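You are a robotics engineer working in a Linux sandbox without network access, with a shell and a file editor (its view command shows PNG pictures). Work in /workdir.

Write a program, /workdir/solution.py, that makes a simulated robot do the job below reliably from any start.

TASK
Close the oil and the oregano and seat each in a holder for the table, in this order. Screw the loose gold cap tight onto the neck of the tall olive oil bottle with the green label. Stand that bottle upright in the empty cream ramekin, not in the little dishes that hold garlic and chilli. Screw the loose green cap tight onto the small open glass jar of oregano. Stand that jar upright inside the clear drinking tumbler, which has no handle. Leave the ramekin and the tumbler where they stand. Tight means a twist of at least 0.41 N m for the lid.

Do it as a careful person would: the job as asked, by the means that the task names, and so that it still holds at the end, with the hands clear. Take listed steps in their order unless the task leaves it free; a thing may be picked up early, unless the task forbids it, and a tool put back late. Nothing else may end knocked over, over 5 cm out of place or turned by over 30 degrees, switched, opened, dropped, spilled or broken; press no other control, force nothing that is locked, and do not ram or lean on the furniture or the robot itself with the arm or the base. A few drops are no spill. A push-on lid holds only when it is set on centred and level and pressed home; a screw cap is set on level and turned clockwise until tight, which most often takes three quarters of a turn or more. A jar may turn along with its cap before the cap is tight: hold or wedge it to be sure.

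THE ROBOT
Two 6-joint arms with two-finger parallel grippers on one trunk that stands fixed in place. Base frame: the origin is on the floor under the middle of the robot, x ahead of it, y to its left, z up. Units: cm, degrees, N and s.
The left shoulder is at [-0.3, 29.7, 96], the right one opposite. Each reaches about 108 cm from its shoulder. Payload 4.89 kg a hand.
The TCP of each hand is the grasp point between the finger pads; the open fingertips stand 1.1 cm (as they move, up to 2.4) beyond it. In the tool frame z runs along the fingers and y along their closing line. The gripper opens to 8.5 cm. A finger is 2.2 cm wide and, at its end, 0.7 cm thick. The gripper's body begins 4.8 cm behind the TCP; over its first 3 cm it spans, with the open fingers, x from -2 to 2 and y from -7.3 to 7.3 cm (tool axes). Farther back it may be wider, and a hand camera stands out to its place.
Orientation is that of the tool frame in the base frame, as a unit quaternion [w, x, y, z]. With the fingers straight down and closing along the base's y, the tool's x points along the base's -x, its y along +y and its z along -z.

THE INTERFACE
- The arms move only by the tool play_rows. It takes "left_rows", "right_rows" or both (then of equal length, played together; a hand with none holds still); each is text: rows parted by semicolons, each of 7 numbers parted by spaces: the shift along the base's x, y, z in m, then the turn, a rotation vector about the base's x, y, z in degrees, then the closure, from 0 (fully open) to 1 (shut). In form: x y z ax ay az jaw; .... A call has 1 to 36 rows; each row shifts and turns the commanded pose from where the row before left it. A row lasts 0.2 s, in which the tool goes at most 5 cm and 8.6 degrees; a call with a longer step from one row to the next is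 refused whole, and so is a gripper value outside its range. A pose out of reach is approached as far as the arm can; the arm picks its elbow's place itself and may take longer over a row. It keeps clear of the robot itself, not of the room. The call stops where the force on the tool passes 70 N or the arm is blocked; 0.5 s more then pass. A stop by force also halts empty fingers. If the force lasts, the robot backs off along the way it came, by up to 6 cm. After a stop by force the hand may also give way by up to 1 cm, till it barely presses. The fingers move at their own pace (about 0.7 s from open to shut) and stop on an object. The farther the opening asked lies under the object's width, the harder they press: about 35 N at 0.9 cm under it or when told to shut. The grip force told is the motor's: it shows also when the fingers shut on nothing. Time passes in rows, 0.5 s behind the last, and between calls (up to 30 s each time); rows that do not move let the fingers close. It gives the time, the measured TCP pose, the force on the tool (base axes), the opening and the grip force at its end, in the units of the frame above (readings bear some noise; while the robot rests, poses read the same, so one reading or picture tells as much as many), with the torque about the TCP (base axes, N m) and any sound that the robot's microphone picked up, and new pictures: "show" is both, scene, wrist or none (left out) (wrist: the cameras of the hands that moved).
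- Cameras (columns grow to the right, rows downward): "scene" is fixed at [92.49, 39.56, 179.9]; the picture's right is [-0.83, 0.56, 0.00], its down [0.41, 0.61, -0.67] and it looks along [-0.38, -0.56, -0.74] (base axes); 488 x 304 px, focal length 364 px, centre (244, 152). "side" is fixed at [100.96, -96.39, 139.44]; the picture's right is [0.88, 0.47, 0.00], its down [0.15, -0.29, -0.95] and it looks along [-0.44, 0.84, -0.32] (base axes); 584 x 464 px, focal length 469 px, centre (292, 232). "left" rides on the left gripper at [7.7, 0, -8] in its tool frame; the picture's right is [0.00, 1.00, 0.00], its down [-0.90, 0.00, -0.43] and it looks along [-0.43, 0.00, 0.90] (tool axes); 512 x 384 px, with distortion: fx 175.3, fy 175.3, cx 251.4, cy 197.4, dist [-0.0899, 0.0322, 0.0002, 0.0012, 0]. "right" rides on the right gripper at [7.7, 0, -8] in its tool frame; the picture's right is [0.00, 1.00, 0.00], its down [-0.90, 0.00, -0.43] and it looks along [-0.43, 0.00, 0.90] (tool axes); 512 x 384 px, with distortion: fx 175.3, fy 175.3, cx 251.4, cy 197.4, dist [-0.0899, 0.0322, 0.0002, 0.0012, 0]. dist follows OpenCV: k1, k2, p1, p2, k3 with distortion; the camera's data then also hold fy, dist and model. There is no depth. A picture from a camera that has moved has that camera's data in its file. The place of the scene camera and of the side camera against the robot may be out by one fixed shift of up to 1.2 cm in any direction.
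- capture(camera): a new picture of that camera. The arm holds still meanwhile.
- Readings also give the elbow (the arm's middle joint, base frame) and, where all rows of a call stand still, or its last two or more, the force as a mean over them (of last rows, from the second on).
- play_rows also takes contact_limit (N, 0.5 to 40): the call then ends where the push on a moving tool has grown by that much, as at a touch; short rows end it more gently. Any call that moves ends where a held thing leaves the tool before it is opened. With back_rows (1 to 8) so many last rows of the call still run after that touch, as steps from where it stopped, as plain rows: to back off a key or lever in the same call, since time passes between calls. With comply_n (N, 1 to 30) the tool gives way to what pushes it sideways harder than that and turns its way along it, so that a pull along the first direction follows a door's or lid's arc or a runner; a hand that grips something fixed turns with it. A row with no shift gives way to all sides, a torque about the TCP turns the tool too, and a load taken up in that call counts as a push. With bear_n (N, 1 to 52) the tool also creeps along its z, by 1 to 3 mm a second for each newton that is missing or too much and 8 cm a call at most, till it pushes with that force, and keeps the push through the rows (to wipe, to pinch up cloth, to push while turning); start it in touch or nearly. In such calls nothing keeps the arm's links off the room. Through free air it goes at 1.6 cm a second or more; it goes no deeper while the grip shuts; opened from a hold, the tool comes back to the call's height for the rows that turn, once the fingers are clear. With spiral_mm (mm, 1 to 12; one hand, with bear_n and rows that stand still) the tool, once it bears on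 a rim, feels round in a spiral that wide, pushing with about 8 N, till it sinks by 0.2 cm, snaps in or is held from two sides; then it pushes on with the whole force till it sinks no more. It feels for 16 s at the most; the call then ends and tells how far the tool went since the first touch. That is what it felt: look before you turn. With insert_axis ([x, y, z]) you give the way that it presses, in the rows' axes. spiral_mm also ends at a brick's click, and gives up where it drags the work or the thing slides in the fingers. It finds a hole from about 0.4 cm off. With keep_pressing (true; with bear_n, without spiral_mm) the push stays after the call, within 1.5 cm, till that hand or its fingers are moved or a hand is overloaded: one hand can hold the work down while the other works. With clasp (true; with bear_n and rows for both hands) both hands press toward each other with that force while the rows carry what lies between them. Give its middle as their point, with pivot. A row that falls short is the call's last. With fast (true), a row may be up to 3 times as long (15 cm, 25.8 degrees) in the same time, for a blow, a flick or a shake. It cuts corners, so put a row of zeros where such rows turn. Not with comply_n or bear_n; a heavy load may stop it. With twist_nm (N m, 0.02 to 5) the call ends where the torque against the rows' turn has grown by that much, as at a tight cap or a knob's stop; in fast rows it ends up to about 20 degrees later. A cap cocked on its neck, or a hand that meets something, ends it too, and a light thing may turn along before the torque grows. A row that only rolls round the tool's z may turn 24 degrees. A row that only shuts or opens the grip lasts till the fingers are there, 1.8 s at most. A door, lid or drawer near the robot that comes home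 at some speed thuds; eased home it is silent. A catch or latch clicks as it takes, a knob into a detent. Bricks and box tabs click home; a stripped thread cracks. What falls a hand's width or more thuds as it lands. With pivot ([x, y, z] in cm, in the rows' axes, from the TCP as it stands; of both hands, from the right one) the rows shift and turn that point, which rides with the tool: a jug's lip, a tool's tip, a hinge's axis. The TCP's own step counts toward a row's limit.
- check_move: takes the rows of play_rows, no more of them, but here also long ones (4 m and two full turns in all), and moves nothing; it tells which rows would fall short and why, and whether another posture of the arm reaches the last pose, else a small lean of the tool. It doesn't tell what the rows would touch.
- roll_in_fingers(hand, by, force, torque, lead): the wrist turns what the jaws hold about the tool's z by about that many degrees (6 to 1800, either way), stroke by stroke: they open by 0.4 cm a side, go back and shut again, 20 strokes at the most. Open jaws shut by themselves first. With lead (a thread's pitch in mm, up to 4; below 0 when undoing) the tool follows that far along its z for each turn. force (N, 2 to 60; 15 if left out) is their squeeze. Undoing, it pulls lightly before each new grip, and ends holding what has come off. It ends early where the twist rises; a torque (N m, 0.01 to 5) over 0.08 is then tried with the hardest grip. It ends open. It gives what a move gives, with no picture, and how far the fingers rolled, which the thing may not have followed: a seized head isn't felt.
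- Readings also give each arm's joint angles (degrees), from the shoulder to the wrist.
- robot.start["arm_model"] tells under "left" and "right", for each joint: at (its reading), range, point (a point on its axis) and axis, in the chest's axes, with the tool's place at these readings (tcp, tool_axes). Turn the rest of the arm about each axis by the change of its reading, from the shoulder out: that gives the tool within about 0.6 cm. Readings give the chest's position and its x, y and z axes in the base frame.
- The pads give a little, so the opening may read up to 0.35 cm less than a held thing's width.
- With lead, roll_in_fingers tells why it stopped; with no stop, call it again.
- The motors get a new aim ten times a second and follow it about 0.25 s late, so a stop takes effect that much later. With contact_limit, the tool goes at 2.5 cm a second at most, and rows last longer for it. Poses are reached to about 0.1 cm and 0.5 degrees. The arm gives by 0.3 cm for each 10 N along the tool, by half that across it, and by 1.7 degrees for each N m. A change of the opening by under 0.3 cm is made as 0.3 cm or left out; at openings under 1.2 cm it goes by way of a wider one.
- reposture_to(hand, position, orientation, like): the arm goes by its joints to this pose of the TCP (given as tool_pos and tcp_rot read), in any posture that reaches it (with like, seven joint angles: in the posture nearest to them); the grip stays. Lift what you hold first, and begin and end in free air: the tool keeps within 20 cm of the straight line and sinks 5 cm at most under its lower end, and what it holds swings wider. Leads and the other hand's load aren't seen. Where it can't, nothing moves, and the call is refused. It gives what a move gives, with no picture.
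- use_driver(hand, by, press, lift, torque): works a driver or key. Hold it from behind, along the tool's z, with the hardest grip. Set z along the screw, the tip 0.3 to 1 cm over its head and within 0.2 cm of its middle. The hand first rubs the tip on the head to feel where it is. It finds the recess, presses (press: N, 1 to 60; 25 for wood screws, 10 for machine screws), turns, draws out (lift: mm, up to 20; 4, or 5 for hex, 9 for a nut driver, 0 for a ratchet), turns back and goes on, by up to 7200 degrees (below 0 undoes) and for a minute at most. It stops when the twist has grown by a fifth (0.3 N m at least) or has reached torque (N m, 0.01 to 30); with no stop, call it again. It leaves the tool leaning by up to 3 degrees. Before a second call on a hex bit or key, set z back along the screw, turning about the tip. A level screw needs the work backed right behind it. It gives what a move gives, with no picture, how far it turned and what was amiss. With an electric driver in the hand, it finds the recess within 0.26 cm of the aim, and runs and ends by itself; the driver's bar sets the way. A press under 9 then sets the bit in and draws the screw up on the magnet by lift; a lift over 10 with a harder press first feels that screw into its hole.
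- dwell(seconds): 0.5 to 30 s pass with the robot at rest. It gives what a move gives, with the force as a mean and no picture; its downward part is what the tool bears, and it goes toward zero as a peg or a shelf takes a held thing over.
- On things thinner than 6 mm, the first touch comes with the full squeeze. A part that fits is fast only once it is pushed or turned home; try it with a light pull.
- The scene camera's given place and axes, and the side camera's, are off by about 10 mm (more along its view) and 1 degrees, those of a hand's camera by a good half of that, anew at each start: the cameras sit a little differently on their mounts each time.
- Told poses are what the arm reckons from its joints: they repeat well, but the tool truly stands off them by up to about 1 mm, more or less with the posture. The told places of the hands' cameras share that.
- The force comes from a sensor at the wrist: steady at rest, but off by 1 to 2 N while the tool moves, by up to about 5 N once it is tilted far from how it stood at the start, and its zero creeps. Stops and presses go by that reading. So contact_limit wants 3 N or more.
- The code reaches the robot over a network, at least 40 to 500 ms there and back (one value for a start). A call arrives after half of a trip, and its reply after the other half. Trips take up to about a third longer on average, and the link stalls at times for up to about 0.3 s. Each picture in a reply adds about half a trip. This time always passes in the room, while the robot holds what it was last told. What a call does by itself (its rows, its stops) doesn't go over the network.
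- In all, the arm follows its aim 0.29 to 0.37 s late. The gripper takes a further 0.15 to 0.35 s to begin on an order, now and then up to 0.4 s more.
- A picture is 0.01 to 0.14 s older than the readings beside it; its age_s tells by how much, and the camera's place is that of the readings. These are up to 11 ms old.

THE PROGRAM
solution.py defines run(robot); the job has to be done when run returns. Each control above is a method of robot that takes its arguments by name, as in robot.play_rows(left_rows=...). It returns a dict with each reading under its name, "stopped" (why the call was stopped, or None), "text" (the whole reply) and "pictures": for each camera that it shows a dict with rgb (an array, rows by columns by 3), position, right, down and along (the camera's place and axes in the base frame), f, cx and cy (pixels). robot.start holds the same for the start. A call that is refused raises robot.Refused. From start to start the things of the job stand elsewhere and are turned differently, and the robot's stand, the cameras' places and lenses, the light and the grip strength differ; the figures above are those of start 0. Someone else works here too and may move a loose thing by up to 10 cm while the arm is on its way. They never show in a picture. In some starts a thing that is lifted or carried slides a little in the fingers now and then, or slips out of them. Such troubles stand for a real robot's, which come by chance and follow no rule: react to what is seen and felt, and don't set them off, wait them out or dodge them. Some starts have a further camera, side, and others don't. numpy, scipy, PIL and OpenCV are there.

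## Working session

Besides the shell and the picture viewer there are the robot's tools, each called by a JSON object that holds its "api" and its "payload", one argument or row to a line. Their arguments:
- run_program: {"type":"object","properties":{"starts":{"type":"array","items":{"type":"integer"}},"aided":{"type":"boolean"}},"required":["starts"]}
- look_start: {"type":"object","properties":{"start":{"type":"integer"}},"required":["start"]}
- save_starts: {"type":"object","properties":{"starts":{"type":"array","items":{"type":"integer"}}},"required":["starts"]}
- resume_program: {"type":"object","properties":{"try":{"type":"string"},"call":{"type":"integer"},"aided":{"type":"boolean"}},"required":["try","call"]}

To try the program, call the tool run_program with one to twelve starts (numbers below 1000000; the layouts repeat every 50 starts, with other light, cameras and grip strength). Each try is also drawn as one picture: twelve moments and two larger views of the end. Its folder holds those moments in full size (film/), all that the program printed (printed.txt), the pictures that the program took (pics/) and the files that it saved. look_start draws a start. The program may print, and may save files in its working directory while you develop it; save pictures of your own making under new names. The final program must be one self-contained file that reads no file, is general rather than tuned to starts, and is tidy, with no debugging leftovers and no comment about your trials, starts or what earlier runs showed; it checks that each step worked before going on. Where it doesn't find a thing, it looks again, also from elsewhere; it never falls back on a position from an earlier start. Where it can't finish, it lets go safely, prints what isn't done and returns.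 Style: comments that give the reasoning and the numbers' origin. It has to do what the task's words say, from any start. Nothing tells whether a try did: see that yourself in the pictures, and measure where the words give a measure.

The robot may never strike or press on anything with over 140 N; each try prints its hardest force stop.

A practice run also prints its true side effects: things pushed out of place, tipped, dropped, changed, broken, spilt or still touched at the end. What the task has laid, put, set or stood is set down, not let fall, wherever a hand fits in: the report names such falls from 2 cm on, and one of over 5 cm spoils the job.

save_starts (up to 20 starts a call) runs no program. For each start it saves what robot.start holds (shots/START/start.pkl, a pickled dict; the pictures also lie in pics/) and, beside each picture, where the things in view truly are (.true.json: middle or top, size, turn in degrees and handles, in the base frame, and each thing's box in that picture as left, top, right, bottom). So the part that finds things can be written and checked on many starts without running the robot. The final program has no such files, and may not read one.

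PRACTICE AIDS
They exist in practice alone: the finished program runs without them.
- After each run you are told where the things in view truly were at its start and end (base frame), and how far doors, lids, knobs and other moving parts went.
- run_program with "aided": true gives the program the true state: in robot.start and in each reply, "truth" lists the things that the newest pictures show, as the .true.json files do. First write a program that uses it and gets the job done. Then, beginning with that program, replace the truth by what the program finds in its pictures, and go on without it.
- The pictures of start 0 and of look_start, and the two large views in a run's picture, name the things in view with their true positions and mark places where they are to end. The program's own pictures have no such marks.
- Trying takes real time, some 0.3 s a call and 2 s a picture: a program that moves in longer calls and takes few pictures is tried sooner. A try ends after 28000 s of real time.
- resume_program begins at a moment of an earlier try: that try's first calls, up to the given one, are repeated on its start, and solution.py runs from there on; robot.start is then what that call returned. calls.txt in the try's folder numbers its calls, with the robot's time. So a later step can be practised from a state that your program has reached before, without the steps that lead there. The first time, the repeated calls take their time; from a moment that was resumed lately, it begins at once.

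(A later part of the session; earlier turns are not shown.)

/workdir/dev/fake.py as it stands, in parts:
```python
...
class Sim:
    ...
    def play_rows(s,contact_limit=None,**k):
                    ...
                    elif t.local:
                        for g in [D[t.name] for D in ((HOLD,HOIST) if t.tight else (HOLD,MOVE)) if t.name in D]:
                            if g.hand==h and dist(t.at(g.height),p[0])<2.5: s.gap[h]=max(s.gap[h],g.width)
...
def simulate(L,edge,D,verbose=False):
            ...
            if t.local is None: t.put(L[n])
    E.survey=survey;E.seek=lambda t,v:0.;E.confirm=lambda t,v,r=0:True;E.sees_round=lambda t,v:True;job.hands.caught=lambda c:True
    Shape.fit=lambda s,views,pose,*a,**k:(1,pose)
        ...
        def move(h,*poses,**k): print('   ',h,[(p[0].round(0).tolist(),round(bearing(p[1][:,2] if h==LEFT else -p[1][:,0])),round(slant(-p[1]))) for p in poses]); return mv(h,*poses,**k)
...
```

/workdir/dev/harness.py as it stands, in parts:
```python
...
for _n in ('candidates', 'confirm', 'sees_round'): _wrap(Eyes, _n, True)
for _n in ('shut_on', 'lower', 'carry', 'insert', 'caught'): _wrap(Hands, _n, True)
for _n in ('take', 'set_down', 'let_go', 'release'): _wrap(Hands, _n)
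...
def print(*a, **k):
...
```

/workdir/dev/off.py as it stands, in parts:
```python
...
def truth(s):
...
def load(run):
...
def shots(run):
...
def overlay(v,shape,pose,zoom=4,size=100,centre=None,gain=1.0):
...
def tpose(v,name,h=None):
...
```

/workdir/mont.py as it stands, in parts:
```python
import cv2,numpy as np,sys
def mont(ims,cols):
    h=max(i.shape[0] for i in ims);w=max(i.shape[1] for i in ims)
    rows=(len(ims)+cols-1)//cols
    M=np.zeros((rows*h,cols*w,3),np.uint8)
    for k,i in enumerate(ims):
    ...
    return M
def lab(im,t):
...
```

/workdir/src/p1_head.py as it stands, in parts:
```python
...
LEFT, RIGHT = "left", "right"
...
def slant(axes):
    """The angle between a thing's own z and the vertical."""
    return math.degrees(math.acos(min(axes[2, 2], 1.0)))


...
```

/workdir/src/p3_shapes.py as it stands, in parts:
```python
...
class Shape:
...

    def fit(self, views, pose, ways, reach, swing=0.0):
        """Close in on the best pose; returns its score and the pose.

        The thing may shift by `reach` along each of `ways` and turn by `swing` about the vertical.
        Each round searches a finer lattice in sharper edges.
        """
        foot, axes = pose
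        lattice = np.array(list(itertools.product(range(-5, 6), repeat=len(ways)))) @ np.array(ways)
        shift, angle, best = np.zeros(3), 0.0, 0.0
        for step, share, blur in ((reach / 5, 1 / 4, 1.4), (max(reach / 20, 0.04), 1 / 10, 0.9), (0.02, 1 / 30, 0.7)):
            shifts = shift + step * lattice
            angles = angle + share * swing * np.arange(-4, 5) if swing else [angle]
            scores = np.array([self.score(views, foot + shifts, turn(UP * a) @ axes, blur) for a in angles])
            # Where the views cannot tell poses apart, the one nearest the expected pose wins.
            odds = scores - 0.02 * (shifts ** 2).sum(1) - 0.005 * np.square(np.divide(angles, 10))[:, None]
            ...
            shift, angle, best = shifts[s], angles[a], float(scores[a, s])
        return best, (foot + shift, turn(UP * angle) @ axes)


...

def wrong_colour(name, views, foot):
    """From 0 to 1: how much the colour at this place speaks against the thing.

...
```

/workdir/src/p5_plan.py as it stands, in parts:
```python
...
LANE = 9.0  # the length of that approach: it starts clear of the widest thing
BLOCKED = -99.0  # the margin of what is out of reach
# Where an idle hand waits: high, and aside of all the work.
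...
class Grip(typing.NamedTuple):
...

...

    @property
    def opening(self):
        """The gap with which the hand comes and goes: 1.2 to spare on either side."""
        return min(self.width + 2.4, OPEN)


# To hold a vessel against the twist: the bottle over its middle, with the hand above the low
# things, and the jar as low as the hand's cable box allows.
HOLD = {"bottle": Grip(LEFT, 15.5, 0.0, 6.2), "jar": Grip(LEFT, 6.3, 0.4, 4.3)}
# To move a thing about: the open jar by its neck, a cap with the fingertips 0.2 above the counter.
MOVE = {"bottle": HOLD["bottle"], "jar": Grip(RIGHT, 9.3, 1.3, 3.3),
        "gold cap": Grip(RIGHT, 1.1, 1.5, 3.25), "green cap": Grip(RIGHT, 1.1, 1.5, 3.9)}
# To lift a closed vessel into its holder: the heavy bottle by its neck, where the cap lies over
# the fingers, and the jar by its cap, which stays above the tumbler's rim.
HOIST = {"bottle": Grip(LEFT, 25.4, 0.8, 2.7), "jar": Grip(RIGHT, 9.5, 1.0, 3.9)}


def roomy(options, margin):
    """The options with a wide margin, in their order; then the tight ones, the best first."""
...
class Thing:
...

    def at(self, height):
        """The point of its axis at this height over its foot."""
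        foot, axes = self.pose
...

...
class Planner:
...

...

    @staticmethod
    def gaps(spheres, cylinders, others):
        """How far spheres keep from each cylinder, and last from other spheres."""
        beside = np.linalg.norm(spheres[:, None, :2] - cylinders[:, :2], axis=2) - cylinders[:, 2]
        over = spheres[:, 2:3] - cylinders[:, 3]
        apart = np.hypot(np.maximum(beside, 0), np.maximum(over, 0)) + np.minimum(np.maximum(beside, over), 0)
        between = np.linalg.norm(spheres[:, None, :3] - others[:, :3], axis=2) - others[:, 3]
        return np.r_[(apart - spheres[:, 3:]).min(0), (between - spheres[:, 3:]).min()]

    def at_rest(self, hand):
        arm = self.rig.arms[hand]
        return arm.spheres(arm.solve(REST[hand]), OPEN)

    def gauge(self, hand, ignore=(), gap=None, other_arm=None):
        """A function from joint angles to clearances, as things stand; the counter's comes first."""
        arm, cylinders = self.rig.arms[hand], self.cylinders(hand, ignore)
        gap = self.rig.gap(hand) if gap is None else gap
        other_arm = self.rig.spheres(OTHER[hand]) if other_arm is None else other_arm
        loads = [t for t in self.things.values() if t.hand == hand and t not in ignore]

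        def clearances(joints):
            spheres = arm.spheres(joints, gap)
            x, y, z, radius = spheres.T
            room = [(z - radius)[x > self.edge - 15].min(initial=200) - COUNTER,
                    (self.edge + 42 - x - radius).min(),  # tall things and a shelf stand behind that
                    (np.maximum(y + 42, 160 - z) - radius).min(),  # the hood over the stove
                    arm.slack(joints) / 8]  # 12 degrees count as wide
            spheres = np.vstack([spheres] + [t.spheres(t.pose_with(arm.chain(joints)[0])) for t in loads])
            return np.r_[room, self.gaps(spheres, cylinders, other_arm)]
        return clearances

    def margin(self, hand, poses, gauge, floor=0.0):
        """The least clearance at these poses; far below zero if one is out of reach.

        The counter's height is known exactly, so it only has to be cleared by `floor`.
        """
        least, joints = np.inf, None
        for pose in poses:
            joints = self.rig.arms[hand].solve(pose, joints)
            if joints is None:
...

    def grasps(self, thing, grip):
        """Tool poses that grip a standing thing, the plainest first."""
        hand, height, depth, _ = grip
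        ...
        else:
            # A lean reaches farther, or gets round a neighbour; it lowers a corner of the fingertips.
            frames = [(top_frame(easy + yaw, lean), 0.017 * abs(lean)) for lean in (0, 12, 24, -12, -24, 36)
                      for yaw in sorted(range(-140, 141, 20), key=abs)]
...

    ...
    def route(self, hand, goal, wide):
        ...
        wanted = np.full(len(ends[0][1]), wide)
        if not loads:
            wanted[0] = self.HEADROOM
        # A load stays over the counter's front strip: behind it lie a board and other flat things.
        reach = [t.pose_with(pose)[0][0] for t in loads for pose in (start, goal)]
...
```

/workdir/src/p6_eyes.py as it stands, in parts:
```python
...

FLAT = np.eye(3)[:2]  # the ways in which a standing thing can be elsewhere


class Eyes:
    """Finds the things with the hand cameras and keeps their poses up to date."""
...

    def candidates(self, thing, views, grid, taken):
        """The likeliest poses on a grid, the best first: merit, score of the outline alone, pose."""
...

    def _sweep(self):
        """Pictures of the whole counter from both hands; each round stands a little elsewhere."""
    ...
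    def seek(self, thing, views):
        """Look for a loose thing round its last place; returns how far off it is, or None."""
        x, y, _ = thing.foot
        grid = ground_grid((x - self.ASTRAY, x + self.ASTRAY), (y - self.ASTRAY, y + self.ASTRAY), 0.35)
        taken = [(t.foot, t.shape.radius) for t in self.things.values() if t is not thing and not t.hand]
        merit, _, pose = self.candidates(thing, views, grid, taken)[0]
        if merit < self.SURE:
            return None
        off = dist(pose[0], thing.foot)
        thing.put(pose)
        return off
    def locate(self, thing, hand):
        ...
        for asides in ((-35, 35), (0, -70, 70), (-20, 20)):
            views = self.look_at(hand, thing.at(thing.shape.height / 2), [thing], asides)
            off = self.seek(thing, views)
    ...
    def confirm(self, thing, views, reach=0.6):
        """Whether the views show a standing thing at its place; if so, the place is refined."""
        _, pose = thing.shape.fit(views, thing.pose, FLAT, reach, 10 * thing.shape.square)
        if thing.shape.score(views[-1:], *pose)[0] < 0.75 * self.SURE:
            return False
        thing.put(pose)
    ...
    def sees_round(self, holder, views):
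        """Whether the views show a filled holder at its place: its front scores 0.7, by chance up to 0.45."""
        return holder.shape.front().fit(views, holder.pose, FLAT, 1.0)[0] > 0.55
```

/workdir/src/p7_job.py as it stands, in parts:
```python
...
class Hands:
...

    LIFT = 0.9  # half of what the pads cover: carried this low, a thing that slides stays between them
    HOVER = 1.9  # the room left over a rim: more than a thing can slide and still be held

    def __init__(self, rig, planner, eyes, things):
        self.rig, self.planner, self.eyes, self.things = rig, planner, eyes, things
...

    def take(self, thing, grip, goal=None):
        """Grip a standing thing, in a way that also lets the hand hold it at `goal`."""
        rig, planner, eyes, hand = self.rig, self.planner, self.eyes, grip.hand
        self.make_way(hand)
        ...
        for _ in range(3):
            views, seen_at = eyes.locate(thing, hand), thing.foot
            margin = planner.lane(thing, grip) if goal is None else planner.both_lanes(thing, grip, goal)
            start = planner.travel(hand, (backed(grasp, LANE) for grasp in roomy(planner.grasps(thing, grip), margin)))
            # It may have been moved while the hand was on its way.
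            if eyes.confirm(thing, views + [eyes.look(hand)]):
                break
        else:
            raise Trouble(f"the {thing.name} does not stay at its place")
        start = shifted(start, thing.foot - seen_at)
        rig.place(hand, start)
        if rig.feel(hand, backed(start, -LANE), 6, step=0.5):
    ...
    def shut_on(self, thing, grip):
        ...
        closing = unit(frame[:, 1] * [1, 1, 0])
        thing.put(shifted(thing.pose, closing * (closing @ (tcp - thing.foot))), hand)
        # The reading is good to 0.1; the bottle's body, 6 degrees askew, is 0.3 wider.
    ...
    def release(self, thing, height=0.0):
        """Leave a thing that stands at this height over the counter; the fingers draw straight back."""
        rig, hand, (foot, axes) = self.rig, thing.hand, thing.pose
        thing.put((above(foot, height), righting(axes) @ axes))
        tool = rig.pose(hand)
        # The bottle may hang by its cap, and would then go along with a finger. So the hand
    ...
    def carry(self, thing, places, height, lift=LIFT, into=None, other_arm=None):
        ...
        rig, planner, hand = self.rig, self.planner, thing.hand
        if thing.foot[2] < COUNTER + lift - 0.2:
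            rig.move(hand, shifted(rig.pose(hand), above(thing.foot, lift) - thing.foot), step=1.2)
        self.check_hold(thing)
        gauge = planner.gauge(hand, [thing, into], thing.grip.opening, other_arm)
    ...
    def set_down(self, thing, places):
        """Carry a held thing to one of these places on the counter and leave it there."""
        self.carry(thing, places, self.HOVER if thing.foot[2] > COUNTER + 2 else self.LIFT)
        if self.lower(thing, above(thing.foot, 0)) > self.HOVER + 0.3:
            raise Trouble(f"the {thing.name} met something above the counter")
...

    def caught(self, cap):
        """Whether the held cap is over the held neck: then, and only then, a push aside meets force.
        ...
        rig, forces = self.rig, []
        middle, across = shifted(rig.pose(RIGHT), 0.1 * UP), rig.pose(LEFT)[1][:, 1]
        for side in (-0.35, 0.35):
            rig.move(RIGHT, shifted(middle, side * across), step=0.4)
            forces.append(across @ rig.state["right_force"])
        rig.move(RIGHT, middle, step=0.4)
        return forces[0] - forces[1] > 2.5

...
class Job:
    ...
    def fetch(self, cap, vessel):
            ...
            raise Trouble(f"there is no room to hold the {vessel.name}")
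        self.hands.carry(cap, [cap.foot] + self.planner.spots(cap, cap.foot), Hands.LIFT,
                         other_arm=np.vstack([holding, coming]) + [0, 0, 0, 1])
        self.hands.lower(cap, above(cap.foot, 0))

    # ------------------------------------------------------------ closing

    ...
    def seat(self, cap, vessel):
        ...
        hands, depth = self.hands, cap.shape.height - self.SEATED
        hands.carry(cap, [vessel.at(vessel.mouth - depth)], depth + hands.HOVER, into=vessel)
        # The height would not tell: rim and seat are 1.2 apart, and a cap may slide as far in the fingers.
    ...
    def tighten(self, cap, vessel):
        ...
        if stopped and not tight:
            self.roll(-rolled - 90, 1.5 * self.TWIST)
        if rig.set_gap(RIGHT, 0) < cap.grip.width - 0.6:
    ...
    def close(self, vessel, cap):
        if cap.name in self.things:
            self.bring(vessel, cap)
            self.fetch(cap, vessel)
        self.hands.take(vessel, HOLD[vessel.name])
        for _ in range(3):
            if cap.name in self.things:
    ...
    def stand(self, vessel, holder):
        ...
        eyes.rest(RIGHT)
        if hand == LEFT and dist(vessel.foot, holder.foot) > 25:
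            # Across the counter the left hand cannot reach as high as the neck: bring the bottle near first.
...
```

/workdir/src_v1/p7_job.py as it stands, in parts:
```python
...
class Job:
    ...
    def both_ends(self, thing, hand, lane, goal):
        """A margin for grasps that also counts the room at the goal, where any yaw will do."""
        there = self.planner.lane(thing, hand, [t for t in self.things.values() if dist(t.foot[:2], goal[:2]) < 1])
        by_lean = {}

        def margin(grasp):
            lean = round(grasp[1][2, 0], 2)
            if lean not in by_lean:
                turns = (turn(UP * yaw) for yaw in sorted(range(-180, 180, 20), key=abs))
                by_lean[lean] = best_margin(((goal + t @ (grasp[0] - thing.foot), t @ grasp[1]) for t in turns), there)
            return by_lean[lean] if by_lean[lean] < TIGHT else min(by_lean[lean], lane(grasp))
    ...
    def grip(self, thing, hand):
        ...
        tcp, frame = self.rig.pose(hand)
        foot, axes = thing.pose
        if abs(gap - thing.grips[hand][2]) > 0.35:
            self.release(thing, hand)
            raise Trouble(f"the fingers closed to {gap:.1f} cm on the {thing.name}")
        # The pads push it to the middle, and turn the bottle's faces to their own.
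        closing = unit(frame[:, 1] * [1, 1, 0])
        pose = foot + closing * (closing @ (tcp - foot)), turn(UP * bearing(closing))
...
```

```bash
cd /workdir && cp -r src src_v2 && python - <<'E'
import re
def sub(f,a,b,n=1):
    s=open(f).read(); assert s.count(a)==n,(f,a,s.count(a)); open(f,'w').write(s.replace(a,b))
# geometry
sub('src/p1_head.py','''    return math.degrees(math.acos(min(axes[2, 2], 1.0)))
''','''    return math.degrees(math.acos(np.clip(axes[2, 2], -1, 1)))


def lies(axes):
    return slant(axes) > 45


def lying(yaw):
    """The axes of a thing on its side, with its top toward the heading yaw."""
    return turn([0, 0, yaw]) @ turn([0, 90, 0])
''')
sub('src/p3_shapes.py','''        The thing may shift by `reach` along each of `ways` and turn by `swing` about the vertical.
        Each round searches a finer lattice in sharper edges.
        """
        foot, axes = pose
        lattice = np.array(list(itertools.product(range(-5, 6), repeat=len(ways)))) @ np.array(ways)
        shift, angle, best = np.zeros(3), 0.0, 0.0
        for step, share, blur in ((reach / 5, 1 / 4, 1.4), (max(reach / 20, 0.04), 1 / 10, 0.9), (0.02, 1 / 30, 0.7)):
            shifts = shift + step * lattice
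            angles = angle + share * swing * np.arange(-4, 5) if swing else [angle]
            scores = np.array([self.score(views, foot + shifts, turn(UP * a) @ axes, blur) for a in angles])
''','''        The thing may shift by `reach` along x and y and, where that would show, turn by `swing`
        about its middle. Each round searches a finer lattice in sharper edges.
        """
        foot, axes = pose
        half = self.height / 2 * axes[:, 2]
        swing *= self.square or lies(axes)
        lattice = np.array(list(itertools.product(range(-5, 6), range(-5, 6), [0])))

        def moved(shift, angle):
            return foot + shift + half - turn(UP * angle) @ half, turn(UP * angle) @ axes

        shift, angle, best = np.zeros(3), 0.0, 0.0
        for step, share, blur in ((reach / 5, 1 / 4, 1.4), (max(reach / 20, 0.04), 1 / 10, 0.9), (0.02, 1 / 30, 0.7)):
            shifts = shift + step * lattice
            angles = angle + share * swing * np.arange(-4, 5) if swing else [angle]
            scores = np.array([self.score(views, *moved(shifts, a), blur) for a in angles])
''')
sub('src/p3_shapes.py','def fit(self, views, pose, ways, reach, swing=0.0):','def fit(self, views, pose, reach, swing=0.0):')
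sub('src/p3_shapes.py','return best, (foot + shift, turn(UP * angle) @ axes)','return best, moved(shift, angle)')
E
cat > dev/u3.py <<'E'
exec(open('/workdir/dev/off.py').read())
shape=SHAPES['jar'].capped(SHAPES['green cap'],10.35)
def greenness(views,points):
    total,weight=0,0.5
    for view in views:
        px=view.project(points); red,green,_=np.log(view.sample(view.rgb,px)+12.).T
        trust=view.sample(view.clear,px)*np.minimum(45/np.linalg.norm(points-view.place,axis=1),1)**2
        total,weight=total+trust*(green>red+0.1),weight+trust
    return total/weight
for run in ('015_start14','015_start7'):
    V=shots(run); first=min(i for i,v in enumerate(V) if v.truth.get('jar',{}).get('tilt',0)>45)
    first=min(i for i in range(first-3,first+1) if V[i].hand==LEFT and V[i].gap>4 and V[i].pose[0][2]>124)
    views=V[first:first+12]; T=[v.truth['jar'] for v in views if 'jar' in v.truth][-1]; print(run,first,T)
    t=time.time()
    grid=ground_grid((58,102),(-62,62),.5).reshape(-1,3)+2.15*UP
    g=greenness(views,grid)
    for _ in range(4):
        i=g.argmax(); cap=grid[i]; gi=g[i]; g[np.linalg.norm(grid-cap,axis=1)<4]=-1
        near=grid[np.linalg.norm(grid-cap,axis=1)<1.6]
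        turns=[lying(y) for y in range(0,360,10)]
        sc=np.array([shape.score(views,near-9.45*a[:,2],a,1.4) for a in turns]); a,k=np.unravel_index(sc.argmax(),sc.shape)
        s,p=shape.fit(views,(near[k]-9.45*turns[a][:,2],turns[a]),.6,10)
        print(f'{gi:.2f}',cap,f'{s:.2f}',p[0]+5*p[1][:,2],round(bearing(p[1][:,2])),tint(views,p[0]+9.65*p[1][:,2],1.1,3.4),time.time()-t)
        if _==0: cv2.imwrite(f'v/{"a" if run[-1]=="4" else "b"}.png',mont([overlay(v,shape,p,4,70) for v in views[:6]],6))
cv2.imwrite('v/a.png',np.vstack([cv2.imread('v/a.png'),cv2.imread('v/b.png')]))
E
python dev/u3.py
```

```text
015_start14 58 {'name': 'spice jar', 'centre': [73.7, -15.0, 93.6], 'size': [4.3, 4.3, 10.0], 'yaw': -158.0, 'tilt': 90, 'foot_top_z': [90.6, 96.5], 'when': 245, 'held': None}
0.93 [ 73.   -10.    93.55] 0.50 [ 73.69 -14.96  93.55] 111 [ 0.52  0.11 -0.98] 0.8075361251831055
0.33 [67.5  35.   93.55] 0.13 [67.43 39.08 93.55] -73 [-0.   -0.09 -0.03] 1.4380879402160645
0.29 [67.   39.   93.55] 0.13 [70.84 38.46 93.55] 167 [ 0.01 -0.   -0.18] 1.9791839122772217
0.27 [101.   -13.    93.55] 0.17 [103.35 -15.51  93.55] 106 [ 0.2   0.56 -0.59] 2.4670276641845703
015_start7 61 {'name': 'spice jar', 'centre': [77.2, -6.0, 93.6], 'size': [4.3, 4.3, 10.0], 'yaw': -158.0, 'tilt': 90, 'foot_top_z': [90.5, 96.6], 'when': 272, 'held': None}
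0.75 [ 78.5  -11.    93.55] 0.46 [77.58 -6.08 93.55] -70 [ 0.51  0.19 -0.75] 0.8686439990997314
0.49 [101.   -14.5   93.55] 0.16 [104.53 -16.66  93.55] 124 [ 0.32  0.8  -0.69] 1.4328839778900146
0.34 [69.   38.5  93.55] 0.11 [65.99 34.66 93.55] 67 [-0.01 -0.03 -0.08] 1.9883933067321777
0.34 [67.   34.5  93.55] 0.09 [69.64 28.68 93.55] 115 [-0.   -0.02 -0.34] 2.560354232788086
```

View /workdir/v/a.png

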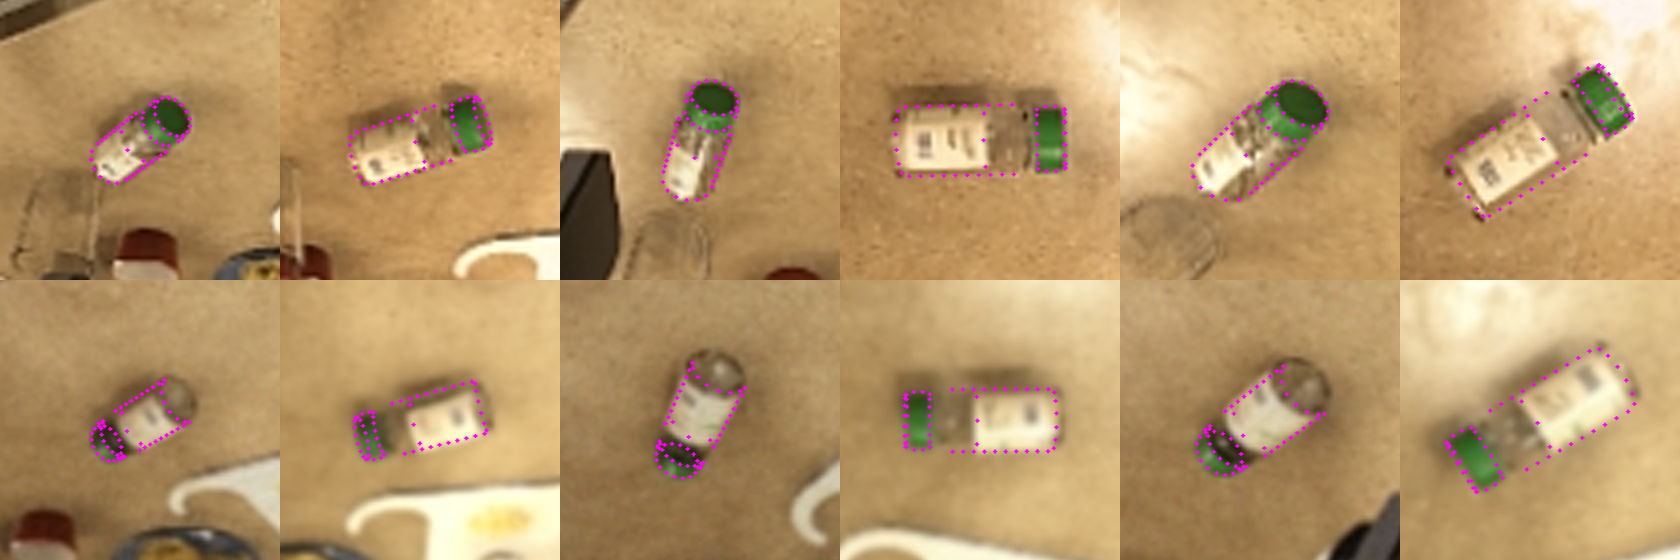

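```bash
cd /workdir && cat > dev/sub.py <<'E'
def sub(f,a,b,n=1):
    f='/workdir/src/'+[x for x in __import__('os').listdir('/workdir/src') if x.startswith(f)][0] if len(f)==2 else f
    s=open(f).read(); assert s.count(a)==n,(f,a,s.count(a)); open(f,'w').write(s.replace(a,b))
E
python - <<'E'
exec(open('/workdir/dev/sub.py').read())
s=open('/workdir/src/p3_shapes.py').read()
i=s.index('def wrong_colour')
s=s[:i]+'''def wrong_colour(name, views, pose, height):
    """From 0 to 1: how much the colours speak against a thing of this height at this pose.

    Against the beige counter the green cap has a green/red of 0.6 and the gold one a blue/red
    of -0.7. The cream ramekin is bluer than the counter; the dish of garlic is yellower, and
    the dish of chilli much darker.
    """
    foot, axes = pose
    if name == "ramekin":
        _, blue, red = tint(views, above(foot, 2.5), 2, 7)
        return float(np.clip(max((0.04 - blue) / 0.12, (-0.15 - red) / 0.2), 0, 1))
    if name.endswith("cap"):
        green, blue, _ = tint(views, foot + (height - 0.7) * axes[:, 2], 1.1, 3.4)
        off = (0.3 - green) / 0.3 if name == "green cap" else max((blue + 0.3) / 0.4, (green - 0.1) / 0.2)
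        return float(np.clip(off, 0, 1))
    return 0.0


def greenness(views, points):
    """For each point, the share of the views that show green there; near views count for more."""
    total, weight = 0, 0.5
    for view in views:
        pixels = view.project(points)
        red, green, _ = np.log(view.sample(view.rgb, pixels) + 12.0).T
        trust = view.sample(view.clear, pixels) * np.minimum(45 / np.linalg.norm(points - view.place, axis=1), 1) ** 2
        total, weight = total + trust * (green > red + 0.1), weight + trust
    return total / weight
'''
open('/workdir/src/p3_shapes.py','w').write(s)

sub('p6','''FLAT = np.eye(3)[:2]  # the ways in which a standing thing can be elsewhere


''','')
s=open('/workdir/src/p6_eyes.py').read()
i=s.index('    def candidates'); j=s.index('    def _sweep')
s=s[:i]+'''    @staticmethod
    def _standing(shape, views, spots, count):
        """The upright poses on these spots that score best, no two of them alike."""
        turns = [turn(UP * yaw) for yaw in ((0, 30, 60) if shape.square else (0,))]
        scores = np.array([shape.score(views, spots, axes, 1.4) for axes in turns])
        best = scores.max(0)
        for _ in range(count):
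            i = best.argmax()
            yield spots[i], turns[scores[:, i].argmax()]
            best[np.linalg.norm(spots - spots[i], axis=1) < 3] = -1

    @staticmethod
    def _fallen(shape, views, spots, count):
        """The likeliest poses of the closed jar on its side: all headings are tried round each green spot."""
        spots = above(spots, shape.radius)
        green, turns = greenness(views, spots), [lying(yaw) for yaw in range(0, 360, 10)]
        for _ in range(count):
            apart = np.linalg.norm(spots - spots[green.argmax()], axis=1)
            feet = [spots[apart < 1.6] - (shape.height - 0.9) * axes[:, 2] for axes in turns]
            scores = np.array([shape.score(views, *poses, 1.4) for poses in zip(feet, turns)])
            t, i = np.unravel_index(scores.argmax(), scores.shape)
            yield feet[t][i], turns[t]
            green[apart < 4] = -1

    def candidates(self, thing, views, grid, taken):
        """The likeliest poses on a grid, the best first: merit, score of the outline alone, pose."""
        shape, spots, colour = thing.shape, grid.reshape(-1, 3), thing.name
        for foot, radius in taken:
            spots = spots[np.linalg.norm(spots[:, :2] - foot[:2], axis=1) > radius + shape.radius - 2]
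        # A small, plain outline has many chance rivals, which only the colour rules out.
        poses = list(self._standing(shape, views, spots, 12 if thing.name.endswith("cap") else 4))
        if thing.name == "jar" and thing.tight:
            poses += self._fallen(shape, views, spots, 3)
            colour = "green cap"
        fits = [shape.fit(views, pose, 0.6, 20) for pose in poses]
        found = [(score - 0.4 * wrong_colour(colour, views, pose, shape.height), score, pose) for score, pose in fits]
        return sorted(found, key=lambda entry: -entry[0])

'''+s[j:]
open('/workdir/src/p6_eyes.py','w').write(s)
sub('p6','x, y, _ = thing.foot\n','x, y, _ = thing.middle\n')
sub('p6','self.look_at(hand, thing.at(thing.shape.height / 2), [thing], asides)','self.look_at(hand, thing.middle, [thing], asides)')
sub('p6','thing.shape.fit(views, thing.pose, FLAT, reach, 10 * thing.shape.square)','thing.shape.fit(views, thing.pose, reach, 10)')
sub('p6','fit(views, holder.pose, FLAT, 1.0)','fit(views, holder.pose, 1.0)')

sub('p5','''HOIST = {"bottle": Grip(LEFT, 25.4, 0.8, 2.7), "jar": Grip(RIGHT, 9.5, 1.0, 3.9)}
''','''HOIST = {"bottle": Grip(LEFT, 25.4, 0.8, 2.7), "jar": Grip(RIGHT, 9.5, 1.0, 3.9)}
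# To set the closed jar up again if it has fallen: across its body, with the palm just clear of the cap.
RAISE = Grip(RIGHT, 6.3, 1.0, 4.3)
''')
sub('p5','''    def at(self, height):
''','''    @property
    def middle(self):
        return self.at(self.shape.height / 2)

    @property
    def lowest(self):
        """The height of its lowest point over the counter."""
        foot, axes = self.pose
        return foot[2] - self.shape.radius * math.hypot(*axes[:2, 2]) - COUNTER

    def at(self, height):
''')
sub('p5','''            spheres = arm.spheres(joints, gap)
            x, y, z, radius = spheres.T
            room = [(z - radius)[x > self.edge - 15].min(initial=200) - COUNTER,
                    (self.edge + 42 - x - radius).min(),  # tall things and a shelf stand behind that
                    (np.maximum(y + 42, 160 - z) - radius).min(),  # the hood over the stove
                    arm.slack(joints) / 8]  # 12 degrees count as wide
            spheres = np.vstack([spheres] + [t.spheres(t.pose_with(arm.chain(joints)[0])) for t in loads])
''','''            spheres = np.vstack([arm.spheres(joints, gap)]
                                + [t.spheres(t.pose_with(arm.chain(joints)[0])) for t in loads])
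            x, y, z, radius = spheres.T
            room = [(z - radius)[x > self.edge - 15].min(initial=200) - COUNTER,
                    (self.edge + 42 - x - radius).min(),  # tall things and a shelf stand behind that
                    (np.maximum(y + 42, 160 - z) - radius).min(),  # the hood over the stove
                    arm.slack(joints) / 8]  # 12 degrees count as wide
''')
sub('p5','''        """Tool poses that grip a standing thing, the plainest first."""''','''        """Tool poses that grip a thing, the plainest first."""''')
sub('p5','''        else:
            # A lean reaches farther''','''        elif grip is RAISE:
            # The more the hand leans back over the cap now, the less it leans once the jar stands.
            yaw = bearing(-thing.pose[1][:, 2])
            frames = [(frame, 0) for lean in (45, 35, 55, 25, 15, 5)
                      for frame in (top_frame(yaw, lean), top_frame(yaw + 180, -lean))]
        else:
            # A lean reaches farther''')
sub('p5','''        """A margin for grasps that also counts the room at the goal, where any yaw will do."""''','''        """A margin for grasps that also counts the room with the thing upright at the goal, at any yaw."""''')
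sub('p5','''        by_lean = {}

        def margin(grasp):
            lean = round(grasp[1][2, 0], 2)
            if lean not in by_lean:
                turns = (turn(UP * yaw) for yaw in sorted(range(-180, 180, 20), key=abs))
''','''        upright, by_lean = righting(thing.pose[1]), {}

        def margin(grasp):
            lean = round((upright @ grasp[1])[2, 0], 2)
            if lean not in by_lean:
                turns = (turn(UP * yaw) @ upright for yaw in sorted(range(-180, 180, 20), key=abs))
''')
sub('p5','''        if not loads:
            wanted[0] = self.HEADROOM
''','''        wanted[0] = min(wide, LIFT) if loads else self.HEADROOM
''')
sub('p5','''BLOCKED = -99.0''','''LIFT = 0.9  # half of what the pads cover: carried this low, a thing that slides stays between them
HOVER = 1.9  # the room left over a rim: more than a thing can slide and still be held
BLOCKED = -99.0''')
sub('p7','''    LIFT = 0.9  # half of what the pads cover: carried this low, a thing that slides stays between them
    HOVER = 1.9  # the room left over a rim: more than a thing can slide and still be held

''','')
s=open('/workdir/src/p7_job.py').read()
for a in ('self.LIFT','Hands.LIFT'): s=s.replace(a,'LIFT')
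for a in ('self.HOVER','hands.HOVER'): s=s.replace(a,'HOVER')
open('/workdir/src/p7_job.py','w').write(s)

sub('p7','''    def take(self, thing, grip, goal=None):
        """Grip a standing thing, in a way that also lets the hand hold it at `goal`."""
''','''    def take(self, thing, grip, goal=None, views=None):
        """Grip a thing, in a way that also lets the hand hold it at `goal`; `views` have located it already."""
''')
sub('p7','''            views, seen_at = eyes.locate(thing, hand), thing.foot
''','''            views = views or eyes.locate(thing, hand)
''')
sub('p7','''            # It may have been moved while the hand was on its way.
            if eyes.confirm(thing, views + [eyes.look(hand)]):
                break
''','''            foot, axes = thing.pose
            # It may have been moved while the hand was on its way.
            if eyes.confirm(thing, views + [eyes.look(hand)]):
                break
            views = None
''')
sub('p7','''        start = shifted(start, thing.foot - seen_at)
''','''        change = thing.pose[1] @ axes.T
        start = thing.foot + change @ (start[0] - foot), change @ start[1]
''')
sub('p7','closing @ (tcp - thing.foot))), hand)','closing @ (tcp - thing.at(grip.height)))), hand)')
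sub('p7','''        """Leave a thing that stands at this height over the counter; the fingers draw straight back."""
        rig, hand, (foot, axes) = self.rig, thing.hand, thing.pose
        thing.put((above(foot, height), righting(axes) @ axes))
''','''        """Leave a thing that rests at this height over the counter; the fingers draw straight back."""
        rig, hand, (foot, axes) = self.rig, thing.hand, thing.pose
        thing.put((foot, axes) if lies(axes) else (above(foot, height), righting(axes) @ axes))
''')
sub('p7','''        if thing.foot[2] < COUNTER + lift - 0.2:
            rig.move(hand, shifted(rig.pose(hand), above(thing.foot, lift) - thing.foot), step=1.2)
''','''        if thing.lowest < lift - 0.2:
            rig.move(hand, shifted(rig.pose(hand), UP * (lift - thing.lowest)), step=1.2)
''')
sub('p7','''        """Carry a held thing to one of these places on the counter and leave it there."""
        self.carry(thing, places, HOVER if thing.foot[2] > COUNTER + 2 else LIFT)
''','''        """Carry a held thing to one of these places on the counter and leave it there, upright."""
        self.carry(thing, places, HOVER if thing.foot[2] > COUNTER + 2 else LIFT)
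''')
sub('p7','''        middle, across = shifted(rig.pose(RIGHT), 0.1 * UP), rig.pose(LEFT)[1][:, 1]
''','''        # Lifted by 0.35 the cap no longer presses, so that friction on the rim cannot pass for a catch.
        middle, across = shifted(rig.pose(RIGHT), 0.35 * UP), rig.pose(LEFT)[1][:, 1]
''')
sub('p7','''        rig.move(RIGHT, middle, step=0.4)
        return''','''        rig.move(RIGHT, middle, shifted(middle, -0.3 * UP), step=0.4)
        return''')
sub('p7','def caught(self, cap):','def caught(self):')
sub('p7','''        hands.carry(cap, [vessel.at(vessel.mouth - depth)], depth + HOVER, into=vessel)
        # The height would not tell: rim and seat are 1.2 apart, and a cap may slide as far in the fingers.
        hands.insert(cap, vessel.at(vessel.mouth - depth), vessel, lambda: hands.caught(cap))
''','''        seat = vessel.at(vessel.mouth - depth)
        hands.carry(cap, [seat], depth + HOVER, into=vessel)
        # The height alone would not tell: rim and seat are 1.2 apart, and a cap may slide up in the fingers.
        hands.insert(cap, seat, vessel, lambda: cap.foot[2] < seat[2] + depth - 0.25 and hands.caught())
''')
sub('p7','self.roll(-rolled - 90, 1.5 * self.TWIST)','self.roll(-rolled - 30, self.TWIST)')
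sub('p7','''        self.hands.lower(cap, above(cap.foot, 0))
''','''        self.hands.lower(cap, above(cap.foot, 0))
        cap.put((above(cap.foot, 0), cap.pose[1]), RIGHT)  # the touch tells how far it has slid in the fingers
''')
sub('p7','''        if cap.name in self.things:
            self.bring(vessel, cap)
            self.fetch(cap, vessel)
        self.hands.take(vessel, HOLD[vessel.name])
''','''        views = None
        if cap.name in self.things:
            self.bring(vessel, cap)
        if vessel.name == "jar":
            # Its glass shows best from above, so the right hand looks at it for the left one.
            self.hands.make_way(RIGHT)
            views = self.eyes.locate(vessel, RIGHT)
            self.eyes.rest(RIGHT)
        if cap.name in self.things:
            self.fetch(cap, vessel)
        self.hands.take(vessel, HOLD[vessel.name], views=views)
''')
sub('p7','''        if hand == LEFT and dist(vessel.foot, holder.foot) > 25:''','''        if lies(vessel.pose[1]):
            spots = self.planner.spots(vessel, vessel.foot)
            hands.take(vessel, RAISE, spots[0])
            hands.set_down(vessel, spots)
        elif hand == LEFT and dist(vessel.foot, holder.foot) > 25:''')
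E
cat dev/t12.py; ls runs/*/noway*
```

```text
exec(open('/workdir/dev/fake.py').read())
_r=Planner.route
def route(self,hand,goal,wide):
    t=time.time(); r=_r(self,hand,goal,wide)
    if r is None: print('\nfail',hand,self.rig.pose(hand)[0],round(bearing(-self.rig.pose(hand)[1][:,0])),'->',goal[0],round(bearing(-goal[1][:,0])),round(slant(-goal[1])),wide,f'{time.time()-t:.0f}s',self.gauge(hand)(self.rig.joints(hand)).min().round(1), {n:t.foot[:2].round().tolist() for n,t in self.things.items()})
    return r
Planner.route=route
for s in map(int,sys.argv[1].split(',')): print(s,layout(s)[1]); simulate(*layout(s))
runs/015_start12/noway96.pkl
```

```bash
cd /workdir && python - <<'E'
exec(open('/workdir/dev/sub.py').read())
sub('p7','''            views = self.eyes.locate(vessel, RIGHT)
            self.eyes.rest(RIGHT)
''','''            views = self.eyes.locate(vessel, RIGHT)
''')
E
cat > dev/u4.py <<'E'
exec(open('/workdir/dev/off.py').read())
import re
rng=np.random.default_rng(0)
for r in sorted(glob.glob('runs/01[235]_start*')):
    L=open(r+'/log.txt',errors='ignore').read()
    ms=[eval(m) for m in re.findall(r'confirm jar (\[[0-9, ]*\])',L)]
    S=pickle.load(open(r+'/shots.pkl','rb'))
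    for ids in ms:
        if S[ids[0]]['hand']!=LEFT or len(ids)!=3: continue
        V=[]
        for i in ids:
            s=S[i]; v=View(dict(s['pic'],rgb=cv2.imdecode(s['png'],1)),s['hand'],s['pose'],s['gap'],s['other']); v.set_mount(s['mount']); v.truth=s['truth']; V.append(v)
        p=tpose([v for v in V if 'jar' in v.truth][0],'jar'); sh=SHAPES['jar']
        own=[sh.score([v],*p)[0] for v in V]
        fit=[sh.fit([v],p,.4)[0] for v in V]
        off=p[0]+np.array([heading(a)*d for a,d in zip(rng.uniform(0,360,200),rng.uniform(1.5,10,200))])
        ch=[np.percentile(sh.score([v],off,p[1]),[90,100]) for v in V]
        f=sh.fit(V,p,1.0)
        print(r[5:],ids,'true',np.array(own),'fit',np.array(fit),'chance',*ch,'all',f'{f[0]:.2f}',(f[1][0]-p[0])[:2])
E
python dev/u4.py
```

```text
012_start0 [34, 35, 36] true [0.5  0.4  0.28] fit [0.6  0.59 0.45] chance [0.16 0.32] [0.13 0.29] [0.16 0.32] all 0.53 [ 0.09 -0.37]
012_start0 [53, 54, 55] true [0.47 0.41 0.2 ] fit [0.54 0.47 0.46] chance [0.12 0.31] [0.11 0.26] [0.15 0.3 ] all 0.45 [ 0.07 -0.32]
012_start0 [72, 73, 74] true [0.47 0.47 0.26] fit [0.53 0.56 0.44] chance [0.09 0.29] [0.14 0.28] [0.14 0.55] all 0.50 [ 0.1  -0.34]
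012_start1 [32, 33, 34] true [0.5  0.52 0.43] fit [0.51 0.54 0.47] chance [0.17 0.35] [0.1  0.23] [0.16 0.33] all 0.49 [-0.03  0.07]
013_start0 [33, 34, 35] true [0.49 0.41 0.27] fit [0.61 0.59 0.46] chance [0.15 0.38] [0.12 0.34] [0.17 0.32] all 0.55 [ 0.09 -0.39]
013_start2 [50, 51, 52] true [0.64 0.23 0.4 ] fit [0.68 0.35 0.44] chance [0.23 0.37] [0.13 0.26] [0.21 0.35] all 0.48 [0.01 0.17]
013_start3 [72, 73, 74] true [0.59 0.4  0.38] fit [0.6  0.45 0.42] chance [0.14 0.35] [0.09 0.2 ] [0.1  0.23] all 0.48 [0.05 0.1 ]
013_start4 [50, 51, 52] true [0.61 0.65 0.56] fit [0.62 0.67 0.61] chance [0.17 0.35] [0.13 0.35] [0.17 0.45] all 0.62 [-0.09 -0.03]
013_start6 [33, 34, 35] true [0.46 0.4  0.39] fit [0.5  0.45 0.39] chance [0.26 0.42] [0.1  0.24] [0.15 0.27] all 0.42 [ 0.07 -0.12]
015_start10 [76, 77, 78] true [0.48 0.59 0.47] fit [0.5  0.59 0.49] chance [0.16 0.5 ] [0.07 0.22] [0.15 0.3 ] all 0.52 [-0.1   0.02]
015_start11 [36, 37, 38] true [0.64 0.54 0.38] fit [0.7  0.58 0.4 ] chance [0.08 0.32] [0.1  0.31] [0.07 0.15] all 0.54 [0.15 0.  ]
015_start12 [68, 69, 70] true [0.59 0.6  0.38] fit [0.62 0.67 0.49] chance [0.1  0.25] [0.15 0.27] [0.19 0.36] all 0.56 [-0.16 -0.07]
015_start14 [50, 51, 52] true [0.51 0.52 0.41] fit [0.53 0.54 0.46] chance [0.12 0.35] [0.09 0.27] [0.17 0.34] all 0.50 [0.05 0.07]
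015_start5 [146, 147, 148] true [0.33 0.31 0.45] fit [0.43 0.4  0.49] chance [0.17 0.35] [0.16 0.33] [0.2  0.38] all 0.39 [-0.08  0.18]
015_start7 [53, 54, 55] true [0.77 0.57 0.47] fit [0.77 0.58 0.46] chance [0.08 0.3 ] [0.13 0.26] [0.1  0.24] all 0.60 [-0.02  0.02]
015_start8 [33, 34, 35] true [0.53 0.43 0.4 ] fit [0.6  0.46 0.46] chance [0.15 0.31] [0.09 0.31] [0.11 0.29] all 0.47 [-0.08 -0.05]
015_start9 [31, 32, 33] true [0.56 0.54 0.32] fit [0.64 0.56 0.48] chance [0.14 0.33] [0.13 0.34] [0.15 0.33] all 0.52 [-0.28  0.18]
```

```bash
cd /workdir && python - <<'E'
exec(open('/workdir/dev/sub.py').read())
sub('p7','''            views = views or eyes.locate(thing, hand)
''','''            if not (views and eyes.confirm(thing, views + eyes.look_at(hand, thing.middle, [thing], [0]))):
                views = eyes.locate(thing, hand)
''')
sub('p6','''        """Whether the views show a standing thing at its place; if so, the place is refined."""
        _, pose = thing.shape.fit(views, thing.pose, reach, 10)
        if thing.shape.score(views[-1:], *pose)[0] < 0.75 * self.SURE:
''','''        """Whether the last view shows the thing at its place; if so, all the views refine that place."""
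        _, pose = thing.shape.fit(views, thing.pose, reach, 10)
        # The two hands' cameras may disagree by 0.4.
        if thing.shape.fit(views[-1:], pose, 0.4)[0] < 0.8 * self.SURE:
''')
sub('p6','''        merit, _, pose = self.candidates(thing, views, grid, taken)[0]
        if merit < self.SURE:
            return None
        off = dist(pose[0], thing.foot)
''','''        merit, score, pose = self.candidates(thing, views, grid, taken)[0]
        if merit < self.SURE:
            return None
        off = dist(pose[0], thing.foot)
        # Two views leave the bottle's yaw uncertain by 10 degrees: the known pose stands unless it is clearly worse.
        known_score, known = thing.shape.fit(views, thing.pose, 0.4, 4)
        if off < 1 and known_score > score - 0.06:
            pose = known
''')
sub('/workdir/dev/fake.py',"job.hands.caught=lambda c:True","job.hands.caught=lambda:True")
sub('/workdir/dev/fake.py',"for g in [D[t.name] for D in ((HOLD,HOIST) if t.tight else (HOLD,MOVE)) if t.name in D]:","for g in [RAISE] if lies(t.pose[1]) else [D[t.name] for D in ((HOLD,HOIST) if t.tight else (HOLD,MOVE)) if t.name in D]:")
sub('/workdir/dev/harness.py',"for _n in ('shut_on', 'lower', 'carry', 'insert', 'caught')","for _n in ('shut_on', 'lower', 'carry', 'insert')")
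E
time python dev/t12.py 12,21
```

```text
12 65.0
[bottle [77.  2.]>[ 73. -16.]] 
fail right [72.7   9.9  95.07] 18 -> [ 72.44 -26.73  95.07] 48 12 1.5 3s 0.9 {'bottle': [73.0, -16.0], 'tumbler': [87.0, -26.0], 'ramekin': [75.0, 45.0], 'green cap': [75.0, -5.0], 'gold cap': [73.0, 10.0], 'jar': [87.0, 0.0]}

fail right [72.7   9.9  95.07] 18 -> [ 72.44 -26.73  95.07] 48 12 0.75 3s 0.9 {'bottle': [73.0, -16.0], 'tumbler': [87.0, -26.0], 'ramekin': [75.0, 45.0], 'green cap': [75.0, -5.0], 'gold cap': [73.0, 10.0], 'jar': [87.0, 0.0]}

fail right [72.7   9.9  95.07] 18 -> [ 72.67 -26.81  95.07] 93 12 1.5 3s 0.9 {'bottle': [73.0, -16.0], 'tumbler': [87.0, -26.0], 'ramekin': [75.0, 45.0], 'green cap': [75.0, -5.0], 'gold cap': [73.0, 10.0], 'jar': [87.0, 0.0]}

fail right [72.7   9.9  95.07] 18 -> [ 72.67 -26.81  95.07] 93 12 0.75 3s 0.9 {'bottle': [73.0, -16.0], 'tumbler': [87.0, -26.0], 'ramekin': [75.0, 45.0], 'green cap': [75.0, -5.0], 'gold cap': [73.0, 10.0], 'jar': [87.0, 0.0]}
(wait [ 73. -27.]) [bottle [ 73. -16.]>[75. 29.]] [jar [87.  0.]>[84. -8.]] (wait [ 70. -14.]) Both are closed and stand in their holders.
21 65.0
[bottle [87. 16.]>[ 73. -16.]] 
fail right [72.7   9.9  95.07] 18 -> [ 72.44 -26.73  95.07] 48 12 1.5 4s 0.9 {'bottle': [73.0, -16.0], 'tumbler': [87.0, -25.0], 'ramekin': [80.0, 30.0], 'green cap': [75.0, -5.0], 'gold cap': [73.0, 10.0], 'jar': [81.0, -3.0]}

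fail right [72.7   9.9  95.07] 18 -> [ 72.44 -26.73  95.07] 48 12 0.75 3s 0.9 {'bottle': [73.0, -16.0], 'tumbler': [87.0, -25.0], 'ramekin': [80.0, 30.0], 'green cap': [75.0, -5.0], 'gold cap': [73.0, 10.0], 'jar': [81.0, -3.0]}

fail right [72.7   9.9  95.07] 18 -> [ 72.67 -26.81  95.07] 93 12 1.5 3s 0.9 {'bottle': [73.0, -16.0], 'tumbler': [87.0, -25.0], 'ramekin': [80.0, 30.0], 'green cap': [75.0, -5.0], 'gold cap': [73.0, 10.0], 'jar': [81.0, -3.0]}

fail right [72.7   9.9  95.07] 18 -> [ 72.67 -26.81  95.07] 93 12 0.75 3s 0.9 {'bottle': [73.0, -16.0], 'tumbler': [87.0, -25.0], 'ramekin': [80.0, 30.0], 'green cap': [75.0, -5.0], 'gold cap': [73.0, 10.0], 'jar': [81.0, -3.0]}
(wait [ 73. -27.]) [bottle [ 73. -16.]>[73. 20.]] (wait [ 74. -11.]) Both are closed and stand in their holders.
real	1m35.149s
user	1m34.621s
sys	0m0.043s
```

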